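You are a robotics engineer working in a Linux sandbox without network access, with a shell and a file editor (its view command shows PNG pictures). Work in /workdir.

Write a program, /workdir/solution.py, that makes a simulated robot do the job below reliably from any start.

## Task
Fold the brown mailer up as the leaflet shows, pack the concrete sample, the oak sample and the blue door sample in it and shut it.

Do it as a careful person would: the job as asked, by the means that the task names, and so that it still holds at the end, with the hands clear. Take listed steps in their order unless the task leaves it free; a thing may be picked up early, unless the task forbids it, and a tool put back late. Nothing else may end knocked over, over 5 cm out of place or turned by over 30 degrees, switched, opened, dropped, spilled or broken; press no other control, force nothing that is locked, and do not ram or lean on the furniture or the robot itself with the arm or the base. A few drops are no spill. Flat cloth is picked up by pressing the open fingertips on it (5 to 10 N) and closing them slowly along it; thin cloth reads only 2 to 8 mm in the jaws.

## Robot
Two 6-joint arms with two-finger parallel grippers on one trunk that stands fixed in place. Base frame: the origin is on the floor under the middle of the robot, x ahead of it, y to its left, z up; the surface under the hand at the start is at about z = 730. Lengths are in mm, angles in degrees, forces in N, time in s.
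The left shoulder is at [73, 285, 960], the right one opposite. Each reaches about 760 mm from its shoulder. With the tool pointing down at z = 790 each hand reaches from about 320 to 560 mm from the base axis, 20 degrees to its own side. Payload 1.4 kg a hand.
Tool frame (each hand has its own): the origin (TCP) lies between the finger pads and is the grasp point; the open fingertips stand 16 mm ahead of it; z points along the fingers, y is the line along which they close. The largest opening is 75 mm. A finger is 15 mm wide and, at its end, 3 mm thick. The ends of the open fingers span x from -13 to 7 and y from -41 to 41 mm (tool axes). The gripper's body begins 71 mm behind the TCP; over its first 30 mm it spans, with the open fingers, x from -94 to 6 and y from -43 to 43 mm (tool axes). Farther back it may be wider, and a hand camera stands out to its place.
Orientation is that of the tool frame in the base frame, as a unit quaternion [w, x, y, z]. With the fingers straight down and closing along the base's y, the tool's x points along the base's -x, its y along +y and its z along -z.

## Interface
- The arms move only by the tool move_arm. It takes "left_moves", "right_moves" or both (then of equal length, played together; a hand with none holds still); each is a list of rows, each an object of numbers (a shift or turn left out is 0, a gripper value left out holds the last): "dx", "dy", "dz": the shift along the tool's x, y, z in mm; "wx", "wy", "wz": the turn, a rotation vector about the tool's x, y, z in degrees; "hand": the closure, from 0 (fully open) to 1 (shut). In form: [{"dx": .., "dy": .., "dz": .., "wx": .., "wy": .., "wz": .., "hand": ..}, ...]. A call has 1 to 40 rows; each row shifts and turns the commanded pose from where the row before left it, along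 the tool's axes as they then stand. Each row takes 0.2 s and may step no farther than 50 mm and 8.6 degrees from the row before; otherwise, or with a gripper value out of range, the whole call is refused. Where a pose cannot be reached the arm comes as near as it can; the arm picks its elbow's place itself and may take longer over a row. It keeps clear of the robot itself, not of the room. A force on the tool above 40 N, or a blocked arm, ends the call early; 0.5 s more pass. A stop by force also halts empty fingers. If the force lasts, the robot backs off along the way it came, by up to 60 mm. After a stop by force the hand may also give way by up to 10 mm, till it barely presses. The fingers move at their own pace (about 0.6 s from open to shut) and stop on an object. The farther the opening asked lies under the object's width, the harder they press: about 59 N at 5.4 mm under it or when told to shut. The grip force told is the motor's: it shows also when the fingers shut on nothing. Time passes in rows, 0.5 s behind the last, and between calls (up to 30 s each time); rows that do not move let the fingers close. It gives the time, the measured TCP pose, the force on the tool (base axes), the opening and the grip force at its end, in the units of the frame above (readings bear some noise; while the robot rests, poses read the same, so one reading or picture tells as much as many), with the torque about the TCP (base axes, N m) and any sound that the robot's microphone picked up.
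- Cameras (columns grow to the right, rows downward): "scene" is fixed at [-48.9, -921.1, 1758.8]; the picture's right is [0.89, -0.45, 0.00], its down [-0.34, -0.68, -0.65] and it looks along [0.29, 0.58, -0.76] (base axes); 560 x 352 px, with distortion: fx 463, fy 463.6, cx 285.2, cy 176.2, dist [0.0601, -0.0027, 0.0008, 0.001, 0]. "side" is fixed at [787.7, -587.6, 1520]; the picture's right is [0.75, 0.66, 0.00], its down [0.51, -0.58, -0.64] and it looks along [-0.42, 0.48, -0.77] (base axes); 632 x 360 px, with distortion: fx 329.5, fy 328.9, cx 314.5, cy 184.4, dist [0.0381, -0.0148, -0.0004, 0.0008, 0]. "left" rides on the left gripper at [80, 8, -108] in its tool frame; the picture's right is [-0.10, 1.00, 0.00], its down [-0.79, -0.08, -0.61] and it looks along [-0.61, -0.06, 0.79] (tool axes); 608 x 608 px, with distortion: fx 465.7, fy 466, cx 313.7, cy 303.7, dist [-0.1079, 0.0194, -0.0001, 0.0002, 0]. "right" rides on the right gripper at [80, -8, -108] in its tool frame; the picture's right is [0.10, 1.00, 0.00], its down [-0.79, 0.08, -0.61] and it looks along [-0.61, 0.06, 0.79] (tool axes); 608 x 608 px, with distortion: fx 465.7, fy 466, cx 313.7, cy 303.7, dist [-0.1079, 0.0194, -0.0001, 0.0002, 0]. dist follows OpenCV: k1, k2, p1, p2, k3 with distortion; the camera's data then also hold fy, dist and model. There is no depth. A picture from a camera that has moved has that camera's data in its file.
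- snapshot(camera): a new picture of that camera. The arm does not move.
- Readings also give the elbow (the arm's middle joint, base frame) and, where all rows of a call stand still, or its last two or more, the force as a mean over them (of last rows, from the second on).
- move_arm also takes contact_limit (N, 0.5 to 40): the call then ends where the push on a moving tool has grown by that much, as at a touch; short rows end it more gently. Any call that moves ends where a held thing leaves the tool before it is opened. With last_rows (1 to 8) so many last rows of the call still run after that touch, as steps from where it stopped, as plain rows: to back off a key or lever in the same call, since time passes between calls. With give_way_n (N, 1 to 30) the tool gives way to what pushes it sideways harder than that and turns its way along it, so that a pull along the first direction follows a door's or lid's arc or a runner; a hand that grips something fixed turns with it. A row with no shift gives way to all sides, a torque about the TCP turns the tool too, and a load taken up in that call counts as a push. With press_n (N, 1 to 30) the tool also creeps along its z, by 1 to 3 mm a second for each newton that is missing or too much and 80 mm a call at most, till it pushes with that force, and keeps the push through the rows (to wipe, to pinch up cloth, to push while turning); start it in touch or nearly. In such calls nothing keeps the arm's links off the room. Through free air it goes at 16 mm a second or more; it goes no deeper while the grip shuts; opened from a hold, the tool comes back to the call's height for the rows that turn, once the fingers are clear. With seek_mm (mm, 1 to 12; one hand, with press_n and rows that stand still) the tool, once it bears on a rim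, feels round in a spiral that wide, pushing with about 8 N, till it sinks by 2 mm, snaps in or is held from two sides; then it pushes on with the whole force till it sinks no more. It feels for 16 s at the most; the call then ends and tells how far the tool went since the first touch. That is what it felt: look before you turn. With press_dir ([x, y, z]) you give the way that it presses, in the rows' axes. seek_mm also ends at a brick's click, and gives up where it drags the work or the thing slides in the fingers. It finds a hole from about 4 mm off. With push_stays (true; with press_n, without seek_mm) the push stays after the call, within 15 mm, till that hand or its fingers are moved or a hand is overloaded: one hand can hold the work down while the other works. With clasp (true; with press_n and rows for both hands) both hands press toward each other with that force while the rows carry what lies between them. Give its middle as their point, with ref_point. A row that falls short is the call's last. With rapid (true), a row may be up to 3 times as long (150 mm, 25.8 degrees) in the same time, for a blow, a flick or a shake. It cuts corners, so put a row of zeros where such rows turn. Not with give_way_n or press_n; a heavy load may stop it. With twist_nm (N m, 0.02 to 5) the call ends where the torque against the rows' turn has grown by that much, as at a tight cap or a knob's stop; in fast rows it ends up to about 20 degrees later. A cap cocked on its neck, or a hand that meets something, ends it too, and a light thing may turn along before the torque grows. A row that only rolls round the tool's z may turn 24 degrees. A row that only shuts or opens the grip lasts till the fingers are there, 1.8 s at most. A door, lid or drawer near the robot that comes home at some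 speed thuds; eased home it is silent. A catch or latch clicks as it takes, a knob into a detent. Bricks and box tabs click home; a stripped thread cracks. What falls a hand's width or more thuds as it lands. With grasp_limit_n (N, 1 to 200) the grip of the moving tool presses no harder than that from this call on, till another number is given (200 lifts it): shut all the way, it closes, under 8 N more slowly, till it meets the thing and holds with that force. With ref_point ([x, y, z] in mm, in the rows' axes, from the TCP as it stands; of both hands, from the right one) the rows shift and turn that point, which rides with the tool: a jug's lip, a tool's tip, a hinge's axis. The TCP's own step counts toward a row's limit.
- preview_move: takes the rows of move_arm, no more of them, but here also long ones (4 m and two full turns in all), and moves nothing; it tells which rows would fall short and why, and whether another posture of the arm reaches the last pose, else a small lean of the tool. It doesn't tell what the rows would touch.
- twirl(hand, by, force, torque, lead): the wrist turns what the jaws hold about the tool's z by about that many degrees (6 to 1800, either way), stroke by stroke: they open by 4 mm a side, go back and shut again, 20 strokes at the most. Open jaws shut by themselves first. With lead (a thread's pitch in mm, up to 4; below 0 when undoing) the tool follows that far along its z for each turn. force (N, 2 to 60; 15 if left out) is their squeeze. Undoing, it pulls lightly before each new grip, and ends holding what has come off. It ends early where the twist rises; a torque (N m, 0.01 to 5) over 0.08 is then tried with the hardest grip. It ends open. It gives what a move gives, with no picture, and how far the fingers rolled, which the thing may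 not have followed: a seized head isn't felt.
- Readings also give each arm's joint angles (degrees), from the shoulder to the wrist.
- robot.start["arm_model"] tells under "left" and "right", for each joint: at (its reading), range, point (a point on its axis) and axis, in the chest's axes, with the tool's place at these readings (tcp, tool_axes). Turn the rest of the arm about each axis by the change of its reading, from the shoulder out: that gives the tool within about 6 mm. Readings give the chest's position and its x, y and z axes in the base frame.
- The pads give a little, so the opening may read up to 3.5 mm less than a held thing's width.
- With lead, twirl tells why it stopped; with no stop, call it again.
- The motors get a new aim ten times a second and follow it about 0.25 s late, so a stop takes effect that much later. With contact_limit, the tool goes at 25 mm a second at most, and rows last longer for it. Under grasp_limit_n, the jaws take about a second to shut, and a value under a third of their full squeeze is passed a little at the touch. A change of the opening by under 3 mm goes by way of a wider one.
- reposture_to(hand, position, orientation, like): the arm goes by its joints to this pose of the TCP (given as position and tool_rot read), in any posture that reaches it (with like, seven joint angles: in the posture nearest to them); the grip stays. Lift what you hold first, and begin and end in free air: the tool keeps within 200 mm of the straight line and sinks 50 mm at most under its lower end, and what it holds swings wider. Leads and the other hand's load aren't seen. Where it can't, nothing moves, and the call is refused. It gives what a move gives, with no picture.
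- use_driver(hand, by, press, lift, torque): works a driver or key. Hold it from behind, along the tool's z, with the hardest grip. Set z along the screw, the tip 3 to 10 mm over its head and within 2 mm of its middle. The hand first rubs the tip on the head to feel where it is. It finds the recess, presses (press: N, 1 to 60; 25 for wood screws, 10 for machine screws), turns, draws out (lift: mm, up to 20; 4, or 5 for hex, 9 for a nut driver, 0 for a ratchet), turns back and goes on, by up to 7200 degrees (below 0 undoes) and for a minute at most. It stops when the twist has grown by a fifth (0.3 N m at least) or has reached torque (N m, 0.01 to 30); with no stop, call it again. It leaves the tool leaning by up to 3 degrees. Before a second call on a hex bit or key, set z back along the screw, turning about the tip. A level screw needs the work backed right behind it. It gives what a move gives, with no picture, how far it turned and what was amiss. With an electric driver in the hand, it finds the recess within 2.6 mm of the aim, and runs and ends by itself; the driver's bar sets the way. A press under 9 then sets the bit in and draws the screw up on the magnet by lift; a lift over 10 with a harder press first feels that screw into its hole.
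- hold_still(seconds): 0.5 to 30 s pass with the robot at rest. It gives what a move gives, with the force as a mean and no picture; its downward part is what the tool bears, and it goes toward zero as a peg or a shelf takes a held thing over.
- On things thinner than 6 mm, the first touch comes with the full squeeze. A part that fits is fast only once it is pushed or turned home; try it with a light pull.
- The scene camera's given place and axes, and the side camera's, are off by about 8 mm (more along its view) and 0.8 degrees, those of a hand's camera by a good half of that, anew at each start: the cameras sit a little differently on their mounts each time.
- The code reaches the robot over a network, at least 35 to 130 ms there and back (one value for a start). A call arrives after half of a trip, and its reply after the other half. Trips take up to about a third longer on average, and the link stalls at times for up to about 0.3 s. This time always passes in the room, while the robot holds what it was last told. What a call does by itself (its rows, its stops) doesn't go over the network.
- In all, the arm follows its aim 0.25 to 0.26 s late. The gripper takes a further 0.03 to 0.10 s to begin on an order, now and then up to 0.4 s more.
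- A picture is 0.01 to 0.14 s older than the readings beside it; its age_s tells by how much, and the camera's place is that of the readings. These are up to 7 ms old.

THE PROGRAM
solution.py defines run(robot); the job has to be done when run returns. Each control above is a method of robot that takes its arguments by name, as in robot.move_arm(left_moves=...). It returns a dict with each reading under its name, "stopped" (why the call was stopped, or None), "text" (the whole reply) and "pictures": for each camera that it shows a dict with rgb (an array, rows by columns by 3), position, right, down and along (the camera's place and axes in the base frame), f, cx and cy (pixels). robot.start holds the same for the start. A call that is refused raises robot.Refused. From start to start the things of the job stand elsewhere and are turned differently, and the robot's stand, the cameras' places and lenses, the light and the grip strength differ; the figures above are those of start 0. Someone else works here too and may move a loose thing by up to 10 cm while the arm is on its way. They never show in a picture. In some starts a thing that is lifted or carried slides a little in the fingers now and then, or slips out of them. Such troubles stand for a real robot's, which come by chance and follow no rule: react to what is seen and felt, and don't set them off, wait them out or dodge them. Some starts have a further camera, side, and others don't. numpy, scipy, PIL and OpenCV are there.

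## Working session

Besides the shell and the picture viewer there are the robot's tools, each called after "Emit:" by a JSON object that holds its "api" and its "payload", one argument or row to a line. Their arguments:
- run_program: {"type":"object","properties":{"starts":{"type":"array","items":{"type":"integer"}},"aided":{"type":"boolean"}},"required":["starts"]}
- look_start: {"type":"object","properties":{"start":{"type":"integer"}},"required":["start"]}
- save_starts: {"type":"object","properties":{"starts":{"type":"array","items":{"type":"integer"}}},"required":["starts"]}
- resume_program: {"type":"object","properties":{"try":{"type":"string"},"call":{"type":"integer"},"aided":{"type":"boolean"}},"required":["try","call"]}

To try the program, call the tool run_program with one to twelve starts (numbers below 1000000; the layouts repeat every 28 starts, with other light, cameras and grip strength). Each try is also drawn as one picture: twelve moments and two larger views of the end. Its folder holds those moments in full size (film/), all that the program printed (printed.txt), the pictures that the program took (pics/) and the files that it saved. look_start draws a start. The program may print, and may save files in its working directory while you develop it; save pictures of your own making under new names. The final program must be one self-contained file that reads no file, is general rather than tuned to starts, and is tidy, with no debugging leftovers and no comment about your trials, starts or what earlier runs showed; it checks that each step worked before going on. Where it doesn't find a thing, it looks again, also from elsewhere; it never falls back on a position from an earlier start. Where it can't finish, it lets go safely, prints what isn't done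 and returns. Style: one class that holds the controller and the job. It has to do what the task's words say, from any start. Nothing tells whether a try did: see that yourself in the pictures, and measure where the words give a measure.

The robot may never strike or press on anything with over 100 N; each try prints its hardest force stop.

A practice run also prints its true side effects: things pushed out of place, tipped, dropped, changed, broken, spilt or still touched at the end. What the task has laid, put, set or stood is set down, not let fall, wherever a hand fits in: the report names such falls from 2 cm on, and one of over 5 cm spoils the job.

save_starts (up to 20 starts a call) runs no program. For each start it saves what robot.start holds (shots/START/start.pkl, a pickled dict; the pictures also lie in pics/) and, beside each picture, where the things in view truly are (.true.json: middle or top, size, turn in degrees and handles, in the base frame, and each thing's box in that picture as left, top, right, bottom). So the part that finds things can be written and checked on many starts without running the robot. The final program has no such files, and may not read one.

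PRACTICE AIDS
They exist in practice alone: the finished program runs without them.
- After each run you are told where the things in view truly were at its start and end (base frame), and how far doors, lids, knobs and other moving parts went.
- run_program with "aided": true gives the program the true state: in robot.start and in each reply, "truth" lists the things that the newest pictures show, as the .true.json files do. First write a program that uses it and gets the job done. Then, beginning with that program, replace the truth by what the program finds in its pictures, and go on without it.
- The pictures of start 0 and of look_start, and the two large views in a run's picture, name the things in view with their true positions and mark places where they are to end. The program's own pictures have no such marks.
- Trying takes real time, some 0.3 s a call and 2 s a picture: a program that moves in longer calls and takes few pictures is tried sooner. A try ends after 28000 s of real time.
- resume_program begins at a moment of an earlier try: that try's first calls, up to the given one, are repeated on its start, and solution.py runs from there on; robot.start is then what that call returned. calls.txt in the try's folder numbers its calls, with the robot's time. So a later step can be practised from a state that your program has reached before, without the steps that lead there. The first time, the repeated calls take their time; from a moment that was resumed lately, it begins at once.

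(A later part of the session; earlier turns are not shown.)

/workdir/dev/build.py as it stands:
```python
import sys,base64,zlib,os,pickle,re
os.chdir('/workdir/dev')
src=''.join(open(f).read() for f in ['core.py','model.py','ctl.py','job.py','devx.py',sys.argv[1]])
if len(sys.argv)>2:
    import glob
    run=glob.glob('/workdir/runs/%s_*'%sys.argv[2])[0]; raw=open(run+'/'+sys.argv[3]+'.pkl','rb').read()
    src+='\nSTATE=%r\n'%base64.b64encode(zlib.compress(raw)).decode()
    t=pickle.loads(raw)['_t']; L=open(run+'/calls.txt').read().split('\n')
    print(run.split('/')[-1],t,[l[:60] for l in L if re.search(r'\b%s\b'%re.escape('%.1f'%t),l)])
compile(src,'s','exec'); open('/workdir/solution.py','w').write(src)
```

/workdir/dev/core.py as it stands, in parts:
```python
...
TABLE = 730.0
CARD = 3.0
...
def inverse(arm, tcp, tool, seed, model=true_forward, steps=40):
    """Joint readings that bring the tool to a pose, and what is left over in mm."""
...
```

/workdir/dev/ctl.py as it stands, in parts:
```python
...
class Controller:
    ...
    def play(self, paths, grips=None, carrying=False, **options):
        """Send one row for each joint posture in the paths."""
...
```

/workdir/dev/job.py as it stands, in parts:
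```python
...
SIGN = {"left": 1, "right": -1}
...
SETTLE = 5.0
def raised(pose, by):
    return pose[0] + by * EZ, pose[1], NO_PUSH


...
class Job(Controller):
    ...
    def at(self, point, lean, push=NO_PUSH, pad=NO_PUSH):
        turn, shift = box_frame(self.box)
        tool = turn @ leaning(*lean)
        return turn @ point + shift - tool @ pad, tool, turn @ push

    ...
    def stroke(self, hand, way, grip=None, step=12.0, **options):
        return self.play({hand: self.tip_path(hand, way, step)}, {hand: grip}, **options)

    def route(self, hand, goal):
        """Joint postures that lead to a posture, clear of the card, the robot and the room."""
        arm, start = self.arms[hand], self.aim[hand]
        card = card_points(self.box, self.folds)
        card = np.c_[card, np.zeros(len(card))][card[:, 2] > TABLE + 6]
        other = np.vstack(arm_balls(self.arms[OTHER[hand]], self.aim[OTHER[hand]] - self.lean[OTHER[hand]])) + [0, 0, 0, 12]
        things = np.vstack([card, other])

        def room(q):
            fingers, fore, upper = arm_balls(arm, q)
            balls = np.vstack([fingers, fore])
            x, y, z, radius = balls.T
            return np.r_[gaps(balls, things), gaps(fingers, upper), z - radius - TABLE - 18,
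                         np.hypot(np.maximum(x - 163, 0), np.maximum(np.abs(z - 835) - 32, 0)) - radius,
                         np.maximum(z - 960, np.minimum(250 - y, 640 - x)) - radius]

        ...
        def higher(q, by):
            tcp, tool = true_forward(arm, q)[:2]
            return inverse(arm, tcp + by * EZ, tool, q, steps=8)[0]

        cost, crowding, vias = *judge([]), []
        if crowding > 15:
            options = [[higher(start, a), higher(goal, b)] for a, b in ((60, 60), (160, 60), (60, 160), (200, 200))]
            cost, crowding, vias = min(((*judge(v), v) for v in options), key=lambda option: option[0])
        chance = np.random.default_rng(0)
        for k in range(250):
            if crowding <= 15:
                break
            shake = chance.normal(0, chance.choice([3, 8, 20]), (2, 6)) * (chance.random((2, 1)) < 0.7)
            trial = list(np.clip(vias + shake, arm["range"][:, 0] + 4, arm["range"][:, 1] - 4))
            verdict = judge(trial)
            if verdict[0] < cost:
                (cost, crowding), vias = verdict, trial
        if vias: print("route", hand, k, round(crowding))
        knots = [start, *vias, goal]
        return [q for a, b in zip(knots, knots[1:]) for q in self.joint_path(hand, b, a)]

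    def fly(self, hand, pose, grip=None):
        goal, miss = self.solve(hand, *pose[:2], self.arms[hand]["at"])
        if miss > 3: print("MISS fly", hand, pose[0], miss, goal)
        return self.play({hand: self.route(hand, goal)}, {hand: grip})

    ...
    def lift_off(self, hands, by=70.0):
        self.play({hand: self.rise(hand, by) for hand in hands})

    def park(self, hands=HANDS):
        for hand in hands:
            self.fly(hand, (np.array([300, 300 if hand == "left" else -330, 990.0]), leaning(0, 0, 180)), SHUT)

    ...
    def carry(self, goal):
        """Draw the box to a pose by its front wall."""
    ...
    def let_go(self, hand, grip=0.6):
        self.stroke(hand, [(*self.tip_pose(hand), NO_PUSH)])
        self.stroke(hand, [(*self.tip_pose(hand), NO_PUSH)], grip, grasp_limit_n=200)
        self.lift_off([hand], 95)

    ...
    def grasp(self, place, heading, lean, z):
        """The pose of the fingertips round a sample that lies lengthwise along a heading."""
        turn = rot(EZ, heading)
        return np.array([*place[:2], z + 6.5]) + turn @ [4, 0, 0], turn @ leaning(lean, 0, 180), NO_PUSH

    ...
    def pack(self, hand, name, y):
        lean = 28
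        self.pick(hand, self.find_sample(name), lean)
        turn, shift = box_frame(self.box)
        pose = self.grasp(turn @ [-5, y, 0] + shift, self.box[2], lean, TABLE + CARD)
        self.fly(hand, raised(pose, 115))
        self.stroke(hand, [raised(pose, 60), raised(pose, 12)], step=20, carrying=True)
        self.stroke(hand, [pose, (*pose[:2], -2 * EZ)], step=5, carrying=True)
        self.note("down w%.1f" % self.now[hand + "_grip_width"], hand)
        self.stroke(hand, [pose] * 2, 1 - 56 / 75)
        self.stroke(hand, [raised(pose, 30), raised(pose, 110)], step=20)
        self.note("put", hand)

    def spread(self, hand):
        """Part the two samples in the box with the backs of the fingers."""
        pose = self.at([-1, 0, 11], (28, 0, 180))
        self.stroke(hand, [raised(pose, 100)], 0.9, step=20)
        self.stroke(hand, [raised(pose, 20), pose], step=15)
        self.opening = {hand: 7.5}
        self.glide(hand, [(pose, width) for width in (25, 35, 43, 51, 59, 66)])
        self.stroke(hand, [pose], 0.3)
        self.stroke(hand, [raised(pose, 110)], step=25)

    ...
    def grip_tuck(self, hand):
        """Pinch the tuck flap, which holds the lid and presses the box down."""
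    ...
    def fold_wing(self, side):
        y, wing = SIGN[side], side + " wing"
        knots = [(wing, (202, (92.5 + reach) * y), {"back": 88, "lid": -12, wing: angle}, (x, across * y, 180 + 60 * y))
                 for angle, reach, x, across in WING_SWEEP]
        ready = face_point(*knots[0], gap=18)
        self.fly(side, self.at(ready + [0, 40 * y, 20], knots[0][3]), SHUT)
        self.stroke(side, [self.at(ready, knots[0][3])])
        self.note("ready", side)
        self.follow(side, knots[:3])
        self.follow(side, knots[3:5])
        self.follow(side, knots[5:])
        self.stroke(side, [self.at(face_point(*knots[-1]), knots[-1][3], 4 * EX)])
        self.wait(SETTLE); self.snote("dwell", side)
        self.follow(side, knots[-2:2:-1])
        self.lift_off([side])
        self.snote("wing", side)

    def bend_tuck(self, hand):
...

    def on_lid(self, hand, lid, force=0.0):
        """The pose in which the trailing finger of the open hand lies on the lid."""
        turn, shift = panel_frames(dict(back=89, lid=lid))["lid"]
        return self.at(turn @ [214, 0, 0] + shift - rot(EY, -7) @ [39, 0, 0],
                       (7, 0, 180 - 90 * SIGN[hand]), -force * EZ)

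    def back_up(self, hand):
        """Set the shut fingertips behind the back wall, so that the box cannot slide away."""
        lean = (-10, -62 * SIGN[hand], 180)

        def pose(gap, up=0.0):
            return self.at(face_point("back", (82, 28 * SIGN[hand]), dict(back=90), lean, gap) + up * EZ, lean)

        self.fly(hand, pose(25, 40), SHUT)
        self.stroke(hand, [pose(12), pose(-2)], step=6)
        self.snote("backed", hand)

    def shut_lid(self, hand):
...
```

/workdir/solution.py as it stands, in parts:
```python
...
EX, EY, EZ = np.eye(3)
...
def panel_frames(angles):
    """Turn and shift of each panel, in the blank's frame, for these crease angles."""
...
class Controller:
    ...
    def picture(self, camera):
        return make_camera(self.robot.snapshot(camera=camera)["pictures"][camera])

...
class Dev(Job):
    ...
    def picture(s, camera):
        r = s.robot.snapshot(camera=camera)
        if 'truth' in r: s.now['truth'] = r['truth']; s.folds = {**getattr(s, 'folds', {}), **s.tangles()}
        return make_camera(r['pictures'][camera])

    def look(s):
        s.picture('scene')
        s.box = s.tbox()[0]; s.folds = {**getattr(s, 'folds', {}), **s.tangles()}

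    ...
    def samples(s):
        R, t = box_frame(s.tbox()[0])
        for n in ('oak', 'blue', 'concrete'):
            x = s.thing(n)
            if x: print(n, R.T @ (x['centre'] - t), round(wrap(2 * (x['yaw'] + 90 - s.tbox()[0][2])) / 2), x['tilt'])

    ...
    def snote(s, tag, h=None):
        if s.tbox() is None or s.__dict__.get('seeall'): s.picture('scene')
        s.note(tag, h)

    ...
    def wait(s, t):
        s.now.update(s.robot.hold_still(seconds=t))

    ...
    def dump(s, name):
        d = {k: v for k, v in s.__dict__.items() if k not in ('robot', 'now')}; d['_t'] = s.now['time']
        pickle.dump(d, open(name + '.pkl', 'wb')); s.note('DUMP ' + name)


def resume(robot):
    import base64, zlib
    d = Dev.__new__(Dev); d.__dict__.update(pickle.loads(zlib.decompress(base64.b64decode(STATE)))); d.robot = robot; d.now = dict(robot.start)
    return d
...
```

```bash
cd /workdir/dev && python - <<'E'
s=open('job.py').read()
s=s.replace("(25, 35, 43, 51, 59, 66)","(25, 35, 43, 49, 55)")
s=s.replace("self.stroke(hand, [pose] * 2, 1 - 56 / 75)","self.stroke(hand, [pose] * 2, 1 - 53 / 75)")
s=s.replace('self.wait(SETTLE); self.snote("dwell", side)','self.wait(0.5)')
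a=s.index("    def on_lid("); b=s.index("    def back_up(")
s=s[:a]+'''    def on_lid(self, hand, lid, force=0.0):
        """The pose in which the trailing finger of the open hand lies on the lid."""
        turn, shift = panel_frames(dict(back=89, lid=lid))["lid"]
        return self.at(turn @ [192, 0, 0] + shift - 39 * EX, (0, 0, 180 - 90 * SIGN[hand]), -force * EZ)

'''+s[b:]
open('job.py','w').write(s)
E
cat > x.py <<'E'
def run(robot):
    d = resume(robot); d.seeall = True
    d.carry(np.array([385, -40, 0.])); d.park(['right']); d.look()
    d.pack('left', 'blue', -36); d.pack('left', 'oak', 36); d.spread('left'); d.pack('left', 'concrete', 0)
    d.picture('left'); d.samples(); d.wait(.5); d.dump('packed')
    d.grip_tuck('right'); d.fold_wing('left'); d.let_go('right'); d.park(['right']); d.picture('scene'); d.wait(.5); d.dump('wing1')
    d.grip_tuck('left'); d.fold_wing('right'); d.park(['right']); d.wait(.5); d.dump('wing2')
    d.bend_tuck('left'); d.park(['left']); d.picture('scene'); d.wait(.5); d.dump('bent')
    d.shut_lid('right'); d.lift_off(['left']); d.picture('right'); d.park(); d.wait(20); d.snote('later'); d.wait(.5); d.dump('shut')
E
python build.py x.py 052 tray; grep -n "def run" -A12 ../runs/053_start17/solution.py
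```

```text
052_start17 713.8 ['388 713.8 s hold_still']
1158:def run(robot):
1159-    d = resume(robot); d.seeall = True
1160-    d.carry(np.array([400, -45, -10.])); d.park(['right']); d.picture('scene'); d.look()
1161-    d.pack('left', 'blue', -36); d.picture('left'); d.samples()
1162-    d.pack('left', 'oak', 36); d.picture('left'); d.samples()
1163-    d.spread('left'); d.picture('left'); d.samples()
1164-    d.pack('left', 'concrete', 0); d.picture('left'); d.samples(); d.park(['left']); d.picture('scene'); d.wait(.5); d.dump('packed')
1165-    d.grip_tuck('right'); d.fold_wing('left'); d.let_go('right'); d.park(['right']); d.picture('scene'); d.wait(.5); d.dump('wing1')
1166-    d.grip_tuck('left'); d.fold_wing('right'); d.wait(.5); d.dump('wing2')
1167-
1168-STATE='eJzFm3dcTu/fwNs7UWQ0tKSMjJLR0XVSkpZoSiitu52GigYqodJwGw0tSiiiKYfrlBklKi3aey8NlJ7bfe78fp6X79ft+ec5f3R1rnONz3XO5/0Z1zn3SZZL4psYqIcfWSaMxcLNyZ1M/c/R2saD+h+ThQc5TNDZ08nVR+6wpYubtZyTp6OHnYWbm4UPOYznsJu1pYuzu4ebp6UH+SI5jJXakhzG7mxFNLlI1mIIJqsyHiGHkPeRZbQYtdiCySTOMFYrDx9X6x9dmGy2kM+dJa4yhzEiZF1dXc1ZykH9o8XgQT5yTnV9RPG4jNkeZfzurpbjC523ogt//ONhgNZcd93OtXgfWlZKOeKNUFmzHy2VcTKlWxirm4WzrTWZxEHi/iEFifenDFpMZ8ikRedUzamLP3kEp5ZJ1ihxN4yI85MHaecMRNn8v64zGP16HbVBaf1+9ifkcHWxc/b4rRzMhByRVPl5dIn+uBtRFoShMT+O/fpo7I/Swh2V/3HMhhP1PdbEuj8fI+ofRhPtznmjNj+OTn/i/ASt/v5xov3Ck0RpEEXUR3kT8w37E/1eRBJys1h427n/q9gMvz2GoemVrE8npJvhZJHehuVJfWDuyt/WG12VMRpP7AMZ1Y5WltLNgHOBdY5o/QnwyO3rrVDxw5D7wQ3O6bYg+Iz9uFDE7BCgis3sYen6G6mZg6kyL6EuvcqTuGXMAcSt8AinLdnDxcXxd53nlqwxbBxR93l2CEaza7zFSqzhN0i6H9BzCJR6fJUQTLaGp/PsQ0IpoohVpoXt6QgCTAw6A82mh6GuR+GtO61B4Facwg9RIaEZ1m5uLm6/mW8JISwuHOfKxJ6TBds/TOsX8LYB3p0n7tgU3oPzCh2zI5e9AqXrD8Ubj1VAV9xfvPB6N3hz9XGWq1ARlJK8zTWysB76jOroxxiUwfJAH5+BrAW45Nv4cxlHhdH7LpUBz5nm4+e9c5+U4Y+A+sKj1Um3e2BZUIPk2S2HAOLXgO+0YkOTw9H7HPpDYLsL1yTwYZzTd4aeKFbenbKp4Muttal1uZEgaM+0ac1QDTDsvfu+VqoN3OVDE8+2FlAfiCcFRDtbEtWgkFh/o07EWtffoKBcY6mEUv5SqJYiShFDlEL83V0WhuhTigmIcDNCJyhF8SYl6gMjLfv/ppsk/hdc43NcU5XPXZ9QvjVu+BzXRLuDBIfVrkQ930WCUxVPor2ZJU69nkWrP+pFlEstiPHPRqO2P64r/6c9dZxvUYTEMv8HpEHU9E3lZ64NcHHa0NlSu/6fiP5tfUK1YG2JXT9sr+ryKKJcP57VLepUfwAI7pzEqxTt4Ze1RYrVx61AdU147iCNE9K6f8aZOqi3G3HHjGgrbYogVqr4bySLh9pU9lFmeNmi9Gz6PAmyqIqjt5XtYWdcTdrTOBK8yOzKNEwhOZgNVYauVmCt2r03Q3L2oLX967KWICvQ6XfpPxJu/2eGfW8sXRer9wEgLXyqK+U+wGZfaMa+qwVYqW+c+hTBgU/MDBhPr3oNd/kHtW6onITfzw1b9yBF4MJavb5rtq1AT2m6dHd6Hox66C+v1sKJv2E9cki7nBMlR6hNcYuPgUktgfilgq8A/5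585g7BDnh6Sr3alDkQ7OaPXNkzI4oXewet4RCehxc11jZIj4/9fBL1/BdEb2rcBEknnkWaPY8E332m4vRl3oKTBy2P1h9oBeql+kFLHAoJhj3D2C1dnJwsnK2oGDP//oHw/+rOSYK/c+ZLMs9vdpHMdkN13vkLdj53Q4XmSx6QPEB7ZP/wwLwpD0zMxMb+y/cheCeFXXWkOxzEsz4OmP/ZG6Q/FmkrHgsHye9etAlQHliC3jsZiQAHAJ6WJI9Ab9g6ffvWsq2OoOlznVoZ7YFRhlT7/RooMy1JkWvmfn3NDeVT1LiQcdgDt/Pb+CXa888S6redOOozOASzoxO5bsklAdF40b2rdDKhruNRJT7tJGBsNF5V/m0IbOy717wogwRHC9nC6pFMkHFfNNTmuTvcseqe2bnROQk9w5gt7Jz+6X7Pmc3VDzYHBpg+Bwws7dcOQ0ZU9bTrdWnEBBXN3yPkvtwAbbw0qGoZZoQG927c/9C3g1DX36x9brzPWPmJdMFF+PabchHpM4vQhSrGZfH7jdEHpoMarwUN0W82j9BDCUaoxvHFkqfI3Dhh4ikho4Xzv4lKuT3rf29b/vn4N1H/r+NRRHX1dCf9mxZ7z5mVfxYpyzOMzf2HU3MnHyTLUGNm0g82SGphjEd/FzLRbi7VStnMw4nBNqDUgmLvqfZ7/07CirGZ0uy5IRGUMFtaOP2T85wzg1SzF3qMGPCdPU4dIDnsZyBn/btA7j+2sHbvxp7mx5Sohanh5v7OAvAw58HxlZU5YFVNg5PXYwheXGdTmDrVBvcH3wuv5+2B8RsXMkvLx8F0AY75uWt6AO9Kz1PuWBucu8Mu7taUyP/fBG6yjdqpLrYb3dkW2BKea453lwuKOl+zJRB7+W+yvg6e5I5Mr4LHhwu4O+a3Ae2TD5+TznaBaizhZcKuQQDMCkIOvH8J2ma0Tr0dfAckyL3iN7UuAUWRFNtVDD2gtX/R07CJNloE5mThYUkia7mFsXmR7DysnX8b77JRp94hxsjAII3ldDGGiaD06tzCpx6Filx1YOr+Kb67voKowbaU1k2JRUjojX0JkxmnMOUt4tqRK+KxdZV7vlcMJyGVUSmNm1Im4eVRSW0DmXGw1WbJreunJdDVQ+OWoxkpiM6y8J4C1aeYw2K1aq4eT0zkjhGz8bUv8MLQ2e0WRlz4HpmLjE+qWNHPX7mZ79mxoCTxz25PipOwuTJ9SydTTed32PxhNZAd/A5rnpuu2LhHCtV/buK25tEY8FttculkJDN6bMP0pnerY7Cm9PKwoJRWgPW4ewWdkcab9/fcMEjjxV2i+SyOcuSDjkGtpfdLv8LPg+dbn3Gw0hTOyc6donBsFEgsLRwt3CiJHslblaM7cnyzoAMjSj5DubOePzQ6n8JSwT/jQtVq+ZUELie30HA5TGBiI0jUo7sJXGJUCeWBf0CF2jfNg4iN1FxxaskQRofmnVknlid4vAIkGSnoYuwVYP+rvNSRXQMgf5LtQZRkG6j2H37jRO6BLFWfdIOsMkG17BPZwP4uYNwRzu7/rRm8Z8uWKQivIyghvf13QLwifXeIcuxHXxQb19XpWeI8mgJJBh+t6BCzQyT6RNybdmgGZls1RLrAvLvx6Z0738Jk7isnTp95Arbb6dWHNNYB9oytS5lZB4C/yXYBHdZu8Ikn3hv/3AJUYuMufdhXTXiKj1oXSJ/+wITF/LqT0q8FUeWykeg7TkXIW9WexrycJ0hrRJBQ98XrWIL/7bXKvkkIDYmTlfXHTQb5WdFM+ehYjY2S6O7TZY3vH9cizN6ZfEdJEUjLTr3HxhyXf7Z/EzHvo92nUXAqYuobU54k/jrgWhOzhQjKYoryeT2/ha3X5c4KYdDH5phjXppWYRU3DHTISw91hS/Fp0PbFwqELMa5Lj5e3oFPgQ0Sbc2dEUd+jl8xWRocFTwM7izgMnnBOgzF5eucRN1KwJDJpSfX9DugYIQzueD1FCipm7U+KJ6ETEiG3RhHWFG3T5rw8ds3IPEw577h+jG4I/zkqhs+DaD/8sWiUqEhmFgZaryiiYF4ZG2kjh8MCLcWOje0T4C/ZECCCPltmAhd/2JOM0BStBTCgMYAL04XA9S+5q5EJ3FPwl1soIcBwywR0sPrWVDZyhRhVf8AmPkfLq4UGgRiu1KOtbcPgXzh/pHJhTHQxKQ1zqEmG9y7oNARNJMOUoslr11ePQg+HtXf2rv0A30MVFitOeCkb4syl+i9T4q1w5fItRcqFFrTIWbS+LsAjZZBGMvkLHhu4hYlLT/z5LLXO8i88J5LX9Y7iAmdZbD2rgBMNxOW1R8fAEJ6ejFX5OMBW+DdZMergyCx14edfKdijoG0PzLgMG0r8nibMDoZ8L286vQgMrMkN+X8o2Is7UqQSM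3Wq9hsplhm581cZLGvONLAl4RdvRJRbzrRCTaKSuSWhUqgBlHc9gnj5ciicon3dqyxCMWtvmIfdEO+Fk3MMJhmIhcj0xOU2Jsheb6AboWSGM61agtiJSOMPniefe/Byrs/dRlZZlBz8Hgyht4lxSeNF4CXxr4HF5Tw4wYnpJ47xC3DYyqmvq6fnJzLAk7a2HjJs4zdxHLNUgrnvW+E6RtMy05KLsTPr7fY1/2sB9Ybqce+3FwHB6pvLhZTmwASWOAehzcJWEOfIsehI2xolRFokbTiQJlTvIMFDfrBuVTj1yvf14KExMLScv56eOdxWVYCwzfw3wxcm1zTekhxlH4GqDpeykOz/3NhkgHND+wi0umLcwn9ur9gQMOHljl6EpmjbTgdynX3UN7XbcYfYMo5y4SPs21geNvsOqXLnWDD+ehlG9N6QNW1Uo6QpFawJ/EAacupIpj6cIn85NMm+HaoyVQ4tRmM39Cqfb+9kz4GrJ11wHJzK/R7250FIuJ7cT31bYOTmXZ0iNlStCbznlIXvAkbGEcZOqGzsuZxi05/2MsolKJf3AAHhHRb4zsbgTDkcueEXYDRx8NeXrEZvrIQLzc0bQFiBucFhtw65hg48kcGzFoGEy9McqNLGRbwOZ1Mw/RVFzCVkdKRxkvZ81Uyk5Aekfw0aekrWLfI84RYsWdIj6b2YQ+GTsDV8G7YoEUMFQp0CJVkJ2OMfmeBQGEOElIz/pY9NwhTHXgZLPkmHlFJuqw11N4OdUVamPTgIvwzb8mE4gYJlNstftqjPRML+ZRaNe5/Bjnql5uayHgFi8qUdIgojgchPoUR674uwecvP+m5SJ0J99zGIrUTfP3JwFy5RYqDqerDArTOPqec02MRHmtlfmHx0lFQUM2qTpp4CnKakzYr7JwBW3JcGzaQXyBmlcps/XzMaAGL3Raz4GLwwkNRLN11HLTHZDnU5FYBsHB3Gsl6EE5JMYS/VfqVgdce+ss5uJjoj4UIBjYR4UrpSsJk+xyhMbCetuWrR5j0Ol36GCD2oRyJzs6+REBlRY8fyDMuuNnM3wkvzTyYn026BWbb8+axUYIN1Q33r5oLdoCnb93Zmjc2gKxEuPS5RBtQzDreXrm+Eja9dBGyde4Hm1e+7mBCquljAL1Udtx+sTuqHJHMP3vdAVeYKflohNnQIWb+C7NXcTubocES+wC7nEYYqRVqc7ylE/oVW5Cv8vdAucHhZqtVedA3LrwlOqsNXD98taO5vhre6Re/HDXcB0q4shpctn+YY2D6jwzoxdu99xaSQDU2cEiEvktBUpw2p+Vw92FyDEmksRXp2MaZ9mydkMeIctusfWDiRey6SMh9wy2M6KbFZaFdMmtRmYub615fasOMvHIniyxjsKEWcS//yatY5IgUFiJbjblvWvPs1OZaKMaTs11NOB9G69abZSLSqNhnISueQjLm4VZTsLUm6qc/cLHYf0XVBcLej0UBK/R50MDb8h8bP0+DYJP0if2mHOir2r1a/SO3fsZOKT0aI0ouYrgwQ3rUINoCxPu3CXHFiuPOV7nt3WsH4K7kdO9rl3lQsQ6xnsuN0dgCnc2Kq281g3Vq0UcfRIuhNpOrSs1E2dDxpmp+n0ttcOdyiaHzjrNw7bot5BlO7l9ioSLT1/knCmbo9wOErosRuh+zgWAh3pIW+8jS7L82ERNpm9DHALVxP20HUdmHCLSM6GGAR+/rrJBBL0yKaRHlcWiBcZWaHIkjz0CZxOevyTvuQ36vpMV31GsBa47B89SQAZCVtah0F18rlF9mVekx0gVWbtkVd3ofnQwsaMwPPibjjC6Y9rAx6rLEMaO780zG6GFAtvN6/AgsBcOzunsudL6H5imyKSWNA7CHY0LgoXg3jIzlA5FMHXDeuoAt3hoRQMxBJuMqbIMnViN3j9l3ApFQj6W9Qz/zgaQ/MrBdKzlYm0kc9Tfh3BHN+w4xb/3S9djrKmLnfWLzu61PkSQZ7vhp0m1E7AhnU6iWLXK2zS/tCGkUKAl/w/wp+cBSo6gVblmFSP6VHcwxb28jqTVtDIeXJGMN9nW4124xxPAQT8Hm1g64lntk/FZPD+hsO73lPfsKdPWn9dW95TnIwtGPvGdJQQiLhkOHTt1RREly3XGZT1PA/Fwg2+2eYaC/o7LpkdMytH7bGt78W+xok54E+4nLOUhuy5tx1cKT2BHD2sDJyWW4zvbVmy1Fv0K1ln0GMcdW4FIOuwK/6k1DuQ8qTF4inCg0jLyUmnURq2W+NOlpx4+/1hQbSxyRQRP4RlICuqZA34GvMPVSJdwrbexy1+Mr5Gx93+U5w/oLA0NBam+ucU/+wgDzH/1Axl5CXdN20UpD2pYRzQ+kmRIsiOn/hR9Y7UkDyJhgoJAeBl5FlSMLntQBBp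NAkZef+qGTtNm1FpFnUOlSaTBnaxfklRvuGksohcZXpN9Y8LXD2eKC2a+TzaB+wyrxzzdqwPBWtdsGDt30MVBa+rbAznEvLpXqt/5ylDW+PlPR6/VnejaNKgI1+WxOdAA1HlWD2sBa8PoxC+sXnXYwEyTT6sTTAnwSsoLPs/VBEU29kIILd6CIqdkUt18zUD8foRA/WgPme84P0szonmPA/48MLBf0N2ZkmY++t+qo62nJR4p7NyGBdxKQJxyi22wUb2MGqwtb3/gUYSInz4xO4RjyXktWVWo/J/5BbO/VXrIoKtSXv8SoqBCLiNaPujp+AwlVbgc5E+8RXDP/2QbNJEwo8j6bSlsPfBGYa7VuewfYTRp7IO8jjQqladiS1mRjAryXNhwvuYrcUHvYyql+BRl/LLjqtI4gHnygsPaiZheQw70fXj8tjdZ823ZeToYD9bDSeSQi/RxR/7hgT8VGDDNKLcj5IMyPqph/9C9q4UV5sxUib75vhmNQ5b7PsWGwzaovzD+fGd1rrcKuGvMUea5Q2PtWdAmekeyU7jJWA8xXmIiuOcqGZ/WDxb3d05CHJz1RZP0U9LyWFrP0MNMvDKxVrthc5jRGPwNErKNGi/v1CLU9qURjYC9RL7CXFgvp/IUfqPKnOQ8F2rtyevKByvEcjivcg+BRWkVdwINyeEhQRXPTlbcQ241sm3CtghKoh9vDizWwJsa7SXu4D744v+jOPVscJA5VqOdl9IOj2b28HRs/0sfARlGzJLjFHjf9rpQ0Y6OCe6gcIjPY0ZMP3D+67ZH9RBHIyLAt7blXD7j7N5uEYP0gx05TMcd3CAid21S1xuEZbLSR3lNkkwMDa2bcDFZhwEUqmGV7Sj9oC1IZWHf/4xwDRX9kAF0Xw+gZK46Kboro6xfHkSJrLu6nxqWYcKrbKxvDWEz2+yePhgMFmGckd46GdAainOgzaurMjaIDp78/PLYStZQT37DeKBa7fUDysf3mSMR6q30Ex5brWEki716k5j7yMu6bZ2x4D8Q2tViRNEYAujjcvK9JEj3kxqbsMBH6MwYif5ulGBxbjG2iXHNgBTsepyzStPneKJCeB2QQLiF0aMfukWuL//N22++OpLbzuWRMU51LUj1tFmKKRotCrsRAhW2dkKVSGhXVMZZXEJgFK52gYdQkI7o6UeZ2nGQ6xqRuuPlhmyCef+2AkVMWAz59JlyuaKQe2OT5se46XQHrOw33CK8YhTKPTQ1hy8wv+cDL/QZ3dV7/ujf6rwwQ+0LahL2XpvkBtr0/z6mXs81oi5KnjwHitYEH0Vlejijb6GFgStF8AMd6gS+oMXJ48Qz292ws4yptBgx5PIuq5d6CPc94Vq3Y2g3jeJa77znZBpsE2K7FFzcBBYEHnUClHeidDZUtYW6jjwFeRDhlwXobfPOGePGPGiS823KlaUu7Ix1ijhsf2X1ubS3UfIolL6rtBiFCl9FGqWZQrS16EVvQA4aek7YxDF6GB0bXKDA3twHf8EPnz1xqAjIOvtkdK9vBHo4U8u4NbXMM1P2RAeMYq0cKZKmfuvWn44RdTsiT78tQ+et+BY9DpdBrDc1xC9gqkXqtWtKwdiY2/4prxpeycszvsPAyW+MXiLLv4O76aCZcYeNlnmOURCVx3mOYFrwS/dKSJjnuFIXtkE+qPrUsBZPvX/nma3Q+Jj6W4XZFihMPuixr2BzxDSqt6L9gab4QxZhlmoI/MaGF6yd2qhrtRUICptzw3htYbmjWac38dIjH1bL2R++D4o/45kltr4CsW7eaaRZ2AEvr6ODM1ayo2r7BRct3aCEqjlqybOzTcCby+joLUQ58nuFiHg3J+7D01fSEdsIYbNmt+FFj4xeoyRSZThr/lQGucL7ty578hR+gqueYKm1faDdhsnn20HJhTUJ9x3Ro6iz1F/tCW47RnMcuosylJxaqOZvffVi2F0w+fi+Rtq8FXBvY0VYuUQLiuYVE7B/WgfktWVHj2RUQ4Q+Ir3/WBy3lzu4/aFUP827pjLpv6wHO9r4Kxpsb6GNA2qFwveFuB5xXNuZp3jFrPB7ptJ19SU8s9DFyE0fN/RYY1pF5Q9KhBNxUDTQca+8Bls8sEx6s6AKHnmaMvFrUBmSa0sPD1arBi+Jzp4W86mHXnpJV0m3d4BrLwF1cu3GOgbY/MhCWX/65brkkOt51IMhwLAR71DUgyFv+CBHKM7qwfF40pu/XPLYurQixf5Gn1jCYinBNrv2o4jofFbtQVbjJWgb1FPb05rB7jxyZVlCP6XuGxdTG8+/XeYF9ak3UlfVoQdZLH/Tyc2gGzwpmdisV90BfywU73CxXotMbOlacOFuNbGmaWHcAFGD9e5kUPu7LwNj7N0lX3h+H5cUy3xV5J8B3/lMa8iyLUW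km/5pUEza0htFeJe/+dYxWIoXfy4csOxbjLMKqg/qnGdBAdg7VSYQBDZt9+TiiZhoEWKHHE2K4UJ19IefQjAxkV3nM1ccpzPhbuVjfzQgP/iltKGatyiCs8xWTlvrSDofK96d8L+mBIXeSyXZ+339h4IbCt+QQiSn6GaCqK6pL0/3dtE+LtAgmUA3a+4IDtNgI/Yt3ZOouxCDN+4mE24IeP8COx9Sad34CU4GNQinR5aB9yeCOw659QJ4z5PJ1i36wLoeb20K7DGrdtnF/kFkH/Sr22jzsLgD+sfZVOyQGgRvrjlPF16roY6AvZ61GnrgWTjq2rwOfcsFlmntSFGLt6RBz8Nvlu/pegxD2PsQnbr8CK/gt49lIb0FnlFtvoX4FyNz/6ZTRsQrQ/RCxeYQMgBBkydPQs49A1zmTI1uYB0EfrGKfFPq5L1T7Rwa6VVQKuh1WoHvbZgsEYhKw/BrHbBBxCiHljckuF/iA6Jv7aTiI2CFj4c+dpkEg0qvlI3uGvADVm/b0lSyRQh8dIe3RMszFbEuuWy/OL0KyVkuoHt8WjC0asdrlxF2E4XL3SjWXMOOd4i+jQe4w7HS/3WgUvQJFVr5fnPawBCt47nhWgv3FXEzEsD/cAjvIzY77vVh9TymjCJrcnKpb1d8O88JN33aLfgfnFAfKD2aemdsXOtk99XjqRtpboHL5uLgyBxt6LWHHyyRePrxID1/qWTUMFkqGBJqwM6KHnq5QvSqdgaUtUzXoqmgF26475Ge940Elcxem5A9Pg9BCXTW3NZ0wznyw8uTzTmj6VdWz/vSvDJQqT2mGO37+y3xAWoWWB+wkWAgzJMrSzbSceB/tMwsN+hgg8gEPmuembTo50eMHzj0gFR77nAxd0xU/Mp5tB6Kd5o2zQd1gScLuLPxLH1AK4dm+nrMO+Ojv7JW2rYDyRfy8KTONsEauRP+bcAc4JiCXam7ZSh8DuvN5XJBMK1z7S/ax+V22eIGiZKpVKD37Qk/O2naxePXBdVdY2cReNMFwOd1i5mQcCN8YxIoCXsOvF4sELou3glXLF/kmB/eARN3+9hO8jVBdYf/d/dwdYNLXuh2va51jwO2PDNhKaIW0+Amgw0V8jmWuycg56F+zu78AU8lrEPScvofsyFfvrVLMRhRcuW6acN/CEs45vRaI5US3eT8Z2NWxFN2/gC8Zc6nFJla61a+LvI0JpOmjB7dnIu89XWRERiOxr/NzD+rdHobHs2bMB8RH4IYAqdT558XRDn7+iqnSu5jdG2b+ww2PMHc+7/AIg0Rk34U4CeYhRrxhKtG9cc8CfNeeI7ZPc0qA8CXh2ThTRvRKkCmiuTYBa67xT/QPv4JAHQb+E3z9QFyzc9FwQh/kuLBSzTFkPjrldDmtfngU7Bgsln3FPg4+d0cFDO1SRWRSYtHNZvzoSI/Pds7bHHhmYWX3Z2km3MZRtliq6jPUf5mXLVPdBstsgjvuiQ//woB1ABu71Y3v9DNAhCuqND9As//NerQ8YCdxnkQ7l99HHwPUtvq0fMDdiLbxSo8fGEwXZmcjfYRci7jIS5W6gRpPotCtyCbAcUdrm55wL1DVuOX0oKkFhHp+ir+66Cn8qrgob9vHWjjoSjpuc+cDqOwsyG1x7KOPAb2oqzWLww1w9f1Zop+FbPH1FWqoCYcDHWLObFFL0HDsgj7TgptEXnbAmWflgiX5SeAeq4HsTr9WWKqxfVLhZjuoR0bFvb40AX2vByUjQjXwSXELZr2xGlh9VA7bl903x4DZHxk4pKWSKGcmjCr5mrDGGpZjDNFSbKGSqYjyklMo26eTiFfklQ4D5citksF9LTfdOR7KX39yXr6FAd+oe5Bd9MFC9M2N5vnFDfmIV2jZQtniQmyr9NtFhqNlWGETevjpiCUWOADWTVZmAkUOY/LpZRDqDyLnus5Lo3fekZqCV6ViMeHhygFDWZhSgR5rqnYAxjqWnbeskR33SBUduO0ngl98x2QtvnchurQzTzF1JzMq73WdUXZn5U+/cWbAt/t6ywgQRmKe2Ob3gcqrHzpXpC7BZ9WXS/C4tAEpU93dCqEsaG65i3+JhAtydYHVWwuLUdBVdTEPXzsfbXtYcbpAkRcVuKWwiXHlV6gZ7i6D7WbAxxdnk89L/+oHJI1g7uvTczmx9Y8fUrhb//ji7p81YcPO83ndAgHoGqG7eeHzSHh1KtxY10W8CbAIYz7i4v0Pnf/z0d8JmsU3x4lymPhSjOmwBfGTGG0Psta+MGZtG2uylmkY0z7KqUEY8z7aqbYdWYvSWNuFuEg5M6cU1DNWGzcXZ0prI88wLg+LI47Wh62tbCm9PlHG9iDvQs/oUv0UpZ2LoxXxS5x51C/nxY5YWDqIWVu4URoZE9KFcRFXvOycbcm7QA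mVy9gwbqLWxdPD+kdjI3cquGGcRLWHiyul0uAFMQ3Lj1Ep54bZRCM+ohFVSNpkRubEZJw/fhA0N9dD2lzMjnZW5F34Blp3Xmqb/5LUqI5oR1s2ZSLHH6apLIzFw5M6sQzxOieMi9qTJjOoJAxUGAe1lioy6C8les6j1v23hPu+/LJwO2dn6sJNtIkOxNBztVKE5D++3bS2tnB0JJ8NY3dxtXb+sS4/Mu1nT4TqTcDXfU3ZKKF67p5y/wNqW4g+'
```

Emit:
{"api": "resume_program", "payload": {
  "try": "052_start17",
  "call": 388,
  "aided": true
}}

```text
start 17: the program crashed; ended at 786 s after 41 calls; force stops 0; side effects: concrete sample was let fall 4 cm into its place; picture: runs/058_start17/film.png
truly, at the start (base frame, mm): brown mailer middle [497.0, -192.0, 731.0], turned 170.0 degrees; concrete sample middle [383.0, 34.0, 738.0], turned -111.0 degrees; brown mailer inside top [496.0, -196.0, 733.0], turned 170.0 degrees; oak sample middle [540.0, 173.0, 738.0], turned -31.0 degrees; blue door sample middle [514.0, 70.0, 738.0], turned 167.0 degrees; soap pump middle [390.0, 425.0, 778.0], turned -90.0 degrees; swivel spout middle [509.0, 387.0, 842.0], turned 50.0 degrees; soap pump flange middle [320.0, 425.0, 760.0], turned -90.0 degrees; spout bush middle [300.0, 325.0, 747.0], turned -90.0 degrees; spout trim ring middle [370.0, 325.0, 736.0], turned -90.0 degrees; soap nozzle middle [461.0, 311.0, 742.0], turned 80.0 degrees; brown mailer right inner wall middle [281.0, -154.0, 731.0], turned to 0.0 degrees (shut 90.0, open 0.0); brown mailer right wall top middle [320.0, -161.0, 731.0], turned to 0.0 degrees (shut 90.0, open 0.0); brown mailer right outer wall middle [359.0, -168.0, 731.0], turned to 0.0 degrees (shut 90.0, open 0.0); brown mailer right front ear middle [388.0, -75.0, 731.0], turned to -0.0 degrees (shut 90.0, open 0.0); brown mailer right back ear middle [355.0, -265.0, 731.0], turned to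 0.0 degrees (shut 90.0, open 0.0)
truly, at the end (base frame, mm): brown mailer middle [388.0, -46.0, 731.0], turned -94.0 degrees; concrete sample middle [370.0, 197.0, 738.0], turned -101.0 degrees; brown mailer inside top [392.0, -46.0, 733.0], turned -94.0 degrees; oak sample middle [384.0, 18.0, 741.0], turned -93.0 degrees; blue door sample middle [381.0, -98.0, 741.0], turned 88.0 degrees; brown mailer left wall top middle [395.0, 54.0, 805.0], turned to 81.6 degrees (shut 90.0, open 0.0); brown mailer left lid wing middle [483.0, 67.0, 861.0], turned to 0.1 degrees (shut 90.0, open 0.0); brown mailer left outer wall middle [395.0, 57.0, 768.0], turned to 89.6 degrees (shut 90.0, open 0.0); brown mailer left inner wall middle [395.0, 50.0, 770.0], turned to 97.7 degrees (shut 90.0, open 0.0); spout trim ring middle [370.0, 325.0, 736.0], turned -90.0 degrees; spout bush middle [300.0, 325.0, 747.0], turned -90.0 degrees; soap nozzle middle [461.0, 311.0, 742.0], turned 80.0 degrees; swivel spout middle [509.0, 387.0, 842.0], turned 50.0 degrees; soap pump middle [390.0, 425.0, 778.0], turned -90.0 degrees; soap pump flange middle [320.0, 425.0, 760.0], turned -90.0 degrees; brown mailer front wall middle [324.0, -41.0, 768.0], turned to 86.5 degrees (shut 90.0, open 0.0)
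truly, parts that move: brown mailer right inner wall turns from 90 (shut) to 0 (open) degrees: 0 at the start, 0 to 95.7 on the way, 95.7 at the end; brown mailer right wall top turns from 90 (shut) to 0 (open) degrees: 0 at the start, 0 to 83.7 on the way, 83.7 at the end; brown mailer right outer wall turns from 90 (shut) to 0 (open) degrees: 0 at the start, 0 to 89.6 on the way, 89.6 at the end; brown mailer right front ear turns from 90 (shut) to 0 (open) degrees: -0 at the start, -0 to 89.5 on the way, 89.5 at the end; brown mailer right back ear turns from 90 (shut) to 0 (open) degrees: 0 at the start, 0 to 0 on the way, 0 at the end; brown mailer right lid wing turns from 90 (shut) to 0 (open) degrees: 0.1 at the start, 0.1 to 0.1 on the way, 0.1 at the end; brown mailer front wall turns from 90 (shut) to 0 (open) degrees: 85.8 at the start, 85.8 to 86.5 on the way, 86.5 at the end; brown mailer lid turns from 90 (shut) to 0 (open) degrees: -16.2 at the start, -17.1 to -16.2 on the way, -17.1 at the end
pinched t720 r(-63 -31 46) e(0 -3 3) F(0 1 2) Lfe=0 back=86 lid=-16 Lbe=90 
carried t725 r(-64 -32 46) e(-0 -4 3) F(-0 1 2)  
pick [462. 210. 233.] 49
route left 0 0
gripped w46.9 t739 l(77 256 6) e(3 0 -0) F(-1 0 3) front=0 Rfe=0 Ri=0 Rt=0 Ro=0 lid=0 
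route left 0 0
down w46.9 t747 l(1 -35 8) e(2 1 -1) F(-1 1 3) Ri=96 front=86 Ro=90 Rfe=90 Rt=84 lid=-16 
put t750 l(2 -35 115) e(3 1 -4) F(0 -0 -1) Lo=0 Lbe=0 tuck=12 
pick [554. 219.  45.] 53
route left 0 0
gripped w47.0 t758 l(171 266 6) e(5 -0 -1) F(2 -1 2) Rt=0 lid=0 Ri=0 front=0 Ro=0 Rfe=0 tuck=0 Lbe=90 Lo=90 
route left 0 0
down w47.0 t766 l(1 37 8) e(2 1 -1) F(-1 0 5) box(2 -5 -3) tilt0 front=86 Ri=96 Rfe=90 Ro=90 lid=-17 Rt=84 
put t769 l(2 37 116) e(3 1 -3) F(-0 1 -1) box(2 -5 -3) tilt0 Rfe=0 Ro=0 tuck=12 
pick [369. 194.  -7.] 34
gripped w47.6 t783 l(-15 234 6) e(2 -0 -0) F(0 -0 2) box(2 -5 -3) tilt0 lid=0 back=0 Rt=0 tuck=0 Ri=0 
Traceback (most recent call last):
  File "solution.py", line 1198, in run
    d.pack('left', 'blue', -36); d.pack('left', 'oak', 36); d.spread('left'); d.pack('left', 'concrete', 0)
                                                                              ~~~~~~^^^^^^^^^^^^^^^^^^^^^^^
  File "solution.py", line 975, in pack
    self.pick(hand, self.find_sample(name), lean)
    ~~~~~~~~~^^^^^^^^^^^^^^^^^^^^^^^^^^^^^^^^^^^^
  File "solution.py", line 971, in pick
    self.stroke(hand, [raised(pose, 125)], step=25, carrying=True)
    ~~~~~~~~~~~^^^^^^^^^^^^^^^^^^^^^^^^^^^^^^^^^^^^^^^^^^^^^^^^^^^
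  File "solution.py", line 584, in stroke
    return self.play({hand: self.tip_path(hand, way, step)}, {hand: grip}, **options)
           ~~~~~~~~~^^^^^^^^^^^^^^^^^^^^^^^^^^^^^^^^^^^^^^^^^^^^^^^^^^^^^^^^^^^^^^^^^
  File "solution.py", line 436, in play
    raise Setback(stop or "a pose was out of reach")
<run_path>.Setback: stopped in row 5 (left hand): the held thing left the tool; the commanded pose is now the measured one
```

```bash
cd /workdir/dev && python - <<'E'
s=open('job.py').read()
s=s.replace("def route(self, hand, goal):","def route(self, hand, goal, carrying=False):")
s=s.replace("""            balls = np.vstack([fingers, fore])
""","""            if carrying:
                fingers = np.vstack([fingers, fingers[0] + [0, 0, 0, 45]])
            balls = np.vstack([fingers, fore])
""")
s=s.replace("def fly(self, hand, pose, grip=None):","def fly(self, hand, pose, grip=None, carrying=False):")
s=s.replace("return self.play({hand: self.route(hand, goal)}, {hand: grip})","return self.play({hand: self.route(hand, goal, carrying)}, {hand: grip}, carrying)")
s=s.replace("self.fly(hand, raised(pose, 115))","self.fly(hand, raised(pose, 125), carrying=True)")
open('job.py','w').write(s)
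E
cat > x.py <<'E'
def pk(d, name, y):
    for k in range(3):
        try: d.picture('scene'); d.look(); d.pack('left', name, y); return
        except Setback as e: print('setback', e); d.lift_off(['left'], 60); d.park(['left'])
def run(robot):
    d = resume(robot); d.seeall = True
    d.carry(np.array([385, -40, 0.])); d.park(['right']); d.look()
    pk(d, 'blue', -36); pk(d, 'oak', 36); d.spread('left'); pk(d, 'concrete', 0)
    d.picture('left'); d.samples(); d.wait(.5); d.dump('packed')
    d.grip_tuck('right'); d.fold_wing('left'); d.let_go('right'); d.park(['right']); d.picture('scene'); d.wait(.5); d.dump('wing1')
    d.grip_tuck('left'); d.fold_wing('right'); d.park(['right']); d.wait(.5); d.dump('wing2')
    d.bend_tuck('left'); d.park(['left']); d.picture('scene'); d.wait(.5); d.dump('bent')
    d.shut_lid('right'); d.lift_off(['left']); d.picture('right'); d.park(); d.wait(20); d.snote('later'); d.wait(.5); d.dump('shut')
E
python build.py x.py 052 tray
```

```text
052_start17 713.8 ['388 713.8 s hold_still']
```

Emit:
{"api": "resume_program", "payload": {
  "try": "052_start17",
  "call": 388,
  "aided": true
}}

```text
start 17: the program crashed; ended at 776 s after 40 calls; force stops 0; side effects: tap bush was pushed out of place; sample oak was dropped, not set down; oak sample was let fall 23 cm into its place; picture: runs/059_start17/film.png
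truly, at the start (base frame, mm): brown mailer middle [497.0, -192.0, 731.0], turned 170.0 degrees; concrete sample middle [383.0, 34.0, 738.0], turned -111.0 degrees; brown mailer inside top [496.0, -196.0, 733.0], turned 170.0 degrees; oak sample middle [540.0, 173.0, 738.0], turned -31.0 degrees; blue door sample middle [514.0, 70.0, 738.0], turned 167.0 degrees; soap pump middle [390.0, 425.0, 778.0], turned -90.0 degrees; swivel spout middle [509.0, 387.0, 842.0], turned 50.0 degrees; soap pump flange middle [320.0, 425.0, 760.0], turned -90.0 degrees; spout bush middle [300.0, 325.0, 747.0], turned -90.0 degrees; spout trim ring middle [370.0, 325.0, 736.0], turned -90.0 degrees; soap nozzle middle [461.0, 311.0, 742.0], turned 80.0 degrees; brown mailer right inner wall middle [281.0, -154.0, 731.0], turned to 0.0 degrees (shut 90.0, open 0.0); brown mailer right wall top middle [320.0, -161.0, 731.0], turned to 0.0 degrees (shut 90.0, open 0.0); brown mailer right outer wall middle [359.0, -168.0, 731.0], turned to 0.0 degrees (shut 90.0, open 0.0); brown mailer right front ear middle [388.0, -75.0, 731.0], turned to -0.0 degrees (shut 90.0, open 0.0); brown mailer right back ear middle [355.0, -265.0, 731.0], turned to 0.0 degrees (shut 90.0, open 0.0)
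truly, at the end (base frame, mm): brown mailer middle [386.0, -40.0, 731.0], turned -90.0 degrees; concrete sample middle [369.0, 194.0, 738.0], turned -97.0 degrees; brown mailer inside top [390.0, -40.0, 733.0], turned -90.0 degrees; oak sample middle [305.0, 128.0, 738.0], turned -143.0 degrees; blue door sample middle [382.0, -75.0, 741.0], turned 90.0 degrees; spout bush middle [304.0, 380.0, 747.0], turned -75.0 degrees; spout trim ring middle [370.0, 325.0, 736.0], turned -90.0 degrees; soap pump flange middle [320.0, 425.0, 760.0], turned -90.0 degrees; soap pump middle [390.0, 425.0, 778.0], turned -90.0 degrees; soap nozzle middle [461.0, 311.0, 742.0], turned 80.0 degrees; swivel spout middle [509.0, 387.0, 842.0], turned 50.0 degrees; brown mailer left wall top middle [387.0, 60.0, 805.0], turned to 81.6 degrees (shut 90.0, open 0.0); brown mailer left outer wall middle [387.0, 63.0, 768.0], turned to 89.6 degrees (shut 90.0, open 0.0); brown mailer right lid wing middle [471.0, -160.0, 861.0], turned to 0.1 degrees (shut 90.0, open 0.0); brown mailer left inner wall middle [387.0, 56.0, 770.0], turned to 97.8 degrees (shut 90.0, open 0.0); brown mailer right wall top middle [385.0, -140.0, 805.0], turned to 83.7 degrees (shut 90.0, open 0.0)
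truly, parts that move: brown mailer right inner wall turns from 90 (shut) to 0 (open) degrees: 0 at the start, 0 to 95.7 on the way, 95.7 at the end; brown mailer right wall top turns from 90 (shut) to 0 (open) degrees: 0 at the start, 0 to 83.7 on the way, 83.7 at the end; brown mailer right outer wall turns from 90 (shut) to 0 (open) degrees: 0 at the start, 0 to 89.6 on the way, 89.6 at the end; brown mailer right front ear turns from 90 (shut) to 0 (open) degrees: -0 at the start, -0 to 89.5 on the way, 89.5 at the end; brown mailer right back ear turns from 90 (shut) to 0 (open) degrees: 0 at the start, 0 to 0 on the way, 0 at the end; brown mailer right lid wing turns from 90 (shut) to 0 (open) degrees: 0.1 at the start, 0.1 to 0.1 on the way, 0.1 at the end; brown mailer front wall turns from 90 (shut) to 0 (open) degrees: 85.8 at the start, 85.8 to 86.3 on the way, 86.3 at the end; brown mailer lid turns from 90 (shut) to 0 (open) degrees: -16.2 at the start, -16.2 to -16.1 on the way, -16.1 at the end
 Ro=0 Rfe=0 tuck=0 Lbe=90 Lo=90 
route left 0 0
SHORT ["left hand out of reach, approached as far as the arm can: row 9 (row 9: the arm can't take that pose from this posture; short by 36.0 mm and 5.0 degrees)"]
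setback a pose was out of reach
MISS left [ 546.  165. 1110.] 33.2 [ 20.  49.   4.  86. 114.  49.]
pick [296. 302.   1.] 12
SHORT ["left hand out of reach, approached as far as the arm can: row 1 (row 1: the arm would meet the robot's body; short by 23.0 mm and 0.0 degrees)"]
setback a pose was out of reach
SHORT ["left hand out of reach, approached as far as the arm can: row 4 (row 4: the arm would meet the robot's body; short by 4.0 mm and 0.0 degrees)"]
Traceback (most recent call last):
  File "solution.py", line 1199, in pk
    try: d.picture('scene'); d.look(); d.pack('left', name, y); return
                                       ~~~~~~^^^^^^^^^^^^^^^^^
  File "solution.py", line 977, in pack
    self.pick(hand, self.find_sample(name), lean)
    ~~~~~~~~~^^^^^^^^^^^^^^^^^^^^^^^^^^^^^^^^^^^^
  File "solution.py", line 969, in pick
    self.stroke(hand, [raised(pose, 14)], step=25)
    ~~~~~~~~~~~^^^^^^^^^^^^^^^^^^^^^^^^^^^^^^^^^^^
  File "solution.py", line 584, in stroke
    return self.play({hand: self.tip_path(hand, way, step)}, {hand: grip}, **options)
           ~~~~~~~~~^^^^^^^^^^^^^^^^^^^^^^^^^^^^^^^^^^^^^^^^^^^^^^^^^^^^^^^^^^^^^^^^^
  File "solution.py", line 436, in play
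    raise Setback(stop or "a pose was out of reach")
<run_path>.Setback: a pose was out of reach

During handling of the above exception, another exception occurred:

Traceback (most recent call last):
  File "solution.py", line 1204, in run
    pk(d, 'blue', -36); pk(d, 'oak', 36); d.spread('left'); pk(d, 'concrete', 0)
                        ~~^^^^^^^^^^^^^^
  File "solution.py", line 1200, in pk
    except Setback as e: print('setback', e); d.lift_off(['left'], 60); d.park(['left'])
                                              ~~~~~~~~~~^^^^^^^^^^^^^^
  File "solution.py", line 647, in lift_off
    self.play({hand: self.rise(hand, by) for hand in hands})
    ~~~~~~~~~^^^^^^^^^^^^^^^^^^^^^^^^^^^^^^^^^^^^^^^^^^^^^^^
  File "solution.py", line 436, in play
    raise Setback(stop or "a pose was out of reach")
<run_path>.Setback: a pose was out of reach
```

```bash
cd /workdir/dev && python - <<'E'
s=open('job.py').read()
s=s.replace("""            return inverse(arm, tcp + by * EZ, tool, q, steps=8)[0]
""","""            return np.clip(inverse(arm, tcp + by * EZ, tool, q, steps=8)[0], low, high)

        low, high = arm["range"][:, 0] + [5, 5, 32, 5, 10, 5], arm["range"][:, 1] - [5, 5, 10, 5, 10, 5]""")
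s=s.replace("""np.clip(vias + shake, arm["range"][:, 0] + 4, arm["range"][:, 1] - 4)""","np.clip(vias + shake, low, high)")
s=s.replace("""        self.fly(hand, raised(pose, 125), carrying=True)""","""        self.stroke(hand, [raised(self.grasp(turn @ [-25, 190, 0] + shift, self.box[2], lean, TABLE + CARD), 120),
                           raised(pose, 115)], step=30, carrying=True)""")
open('job.py','w').write(s)
s=open('x.py').read()
s=s.replace("except Setback as e: print('setback', e); d.lift_off","except Setback as e:\n            print('setback', e)\n            if 'left the tool' not in str(e): raise\n            d.lift_off")
open('x.py','w').write(s)
E
python build.py x.py 052 tray
```

```text
052_start17 713.8 ['388 713.8 s hold_still']
```

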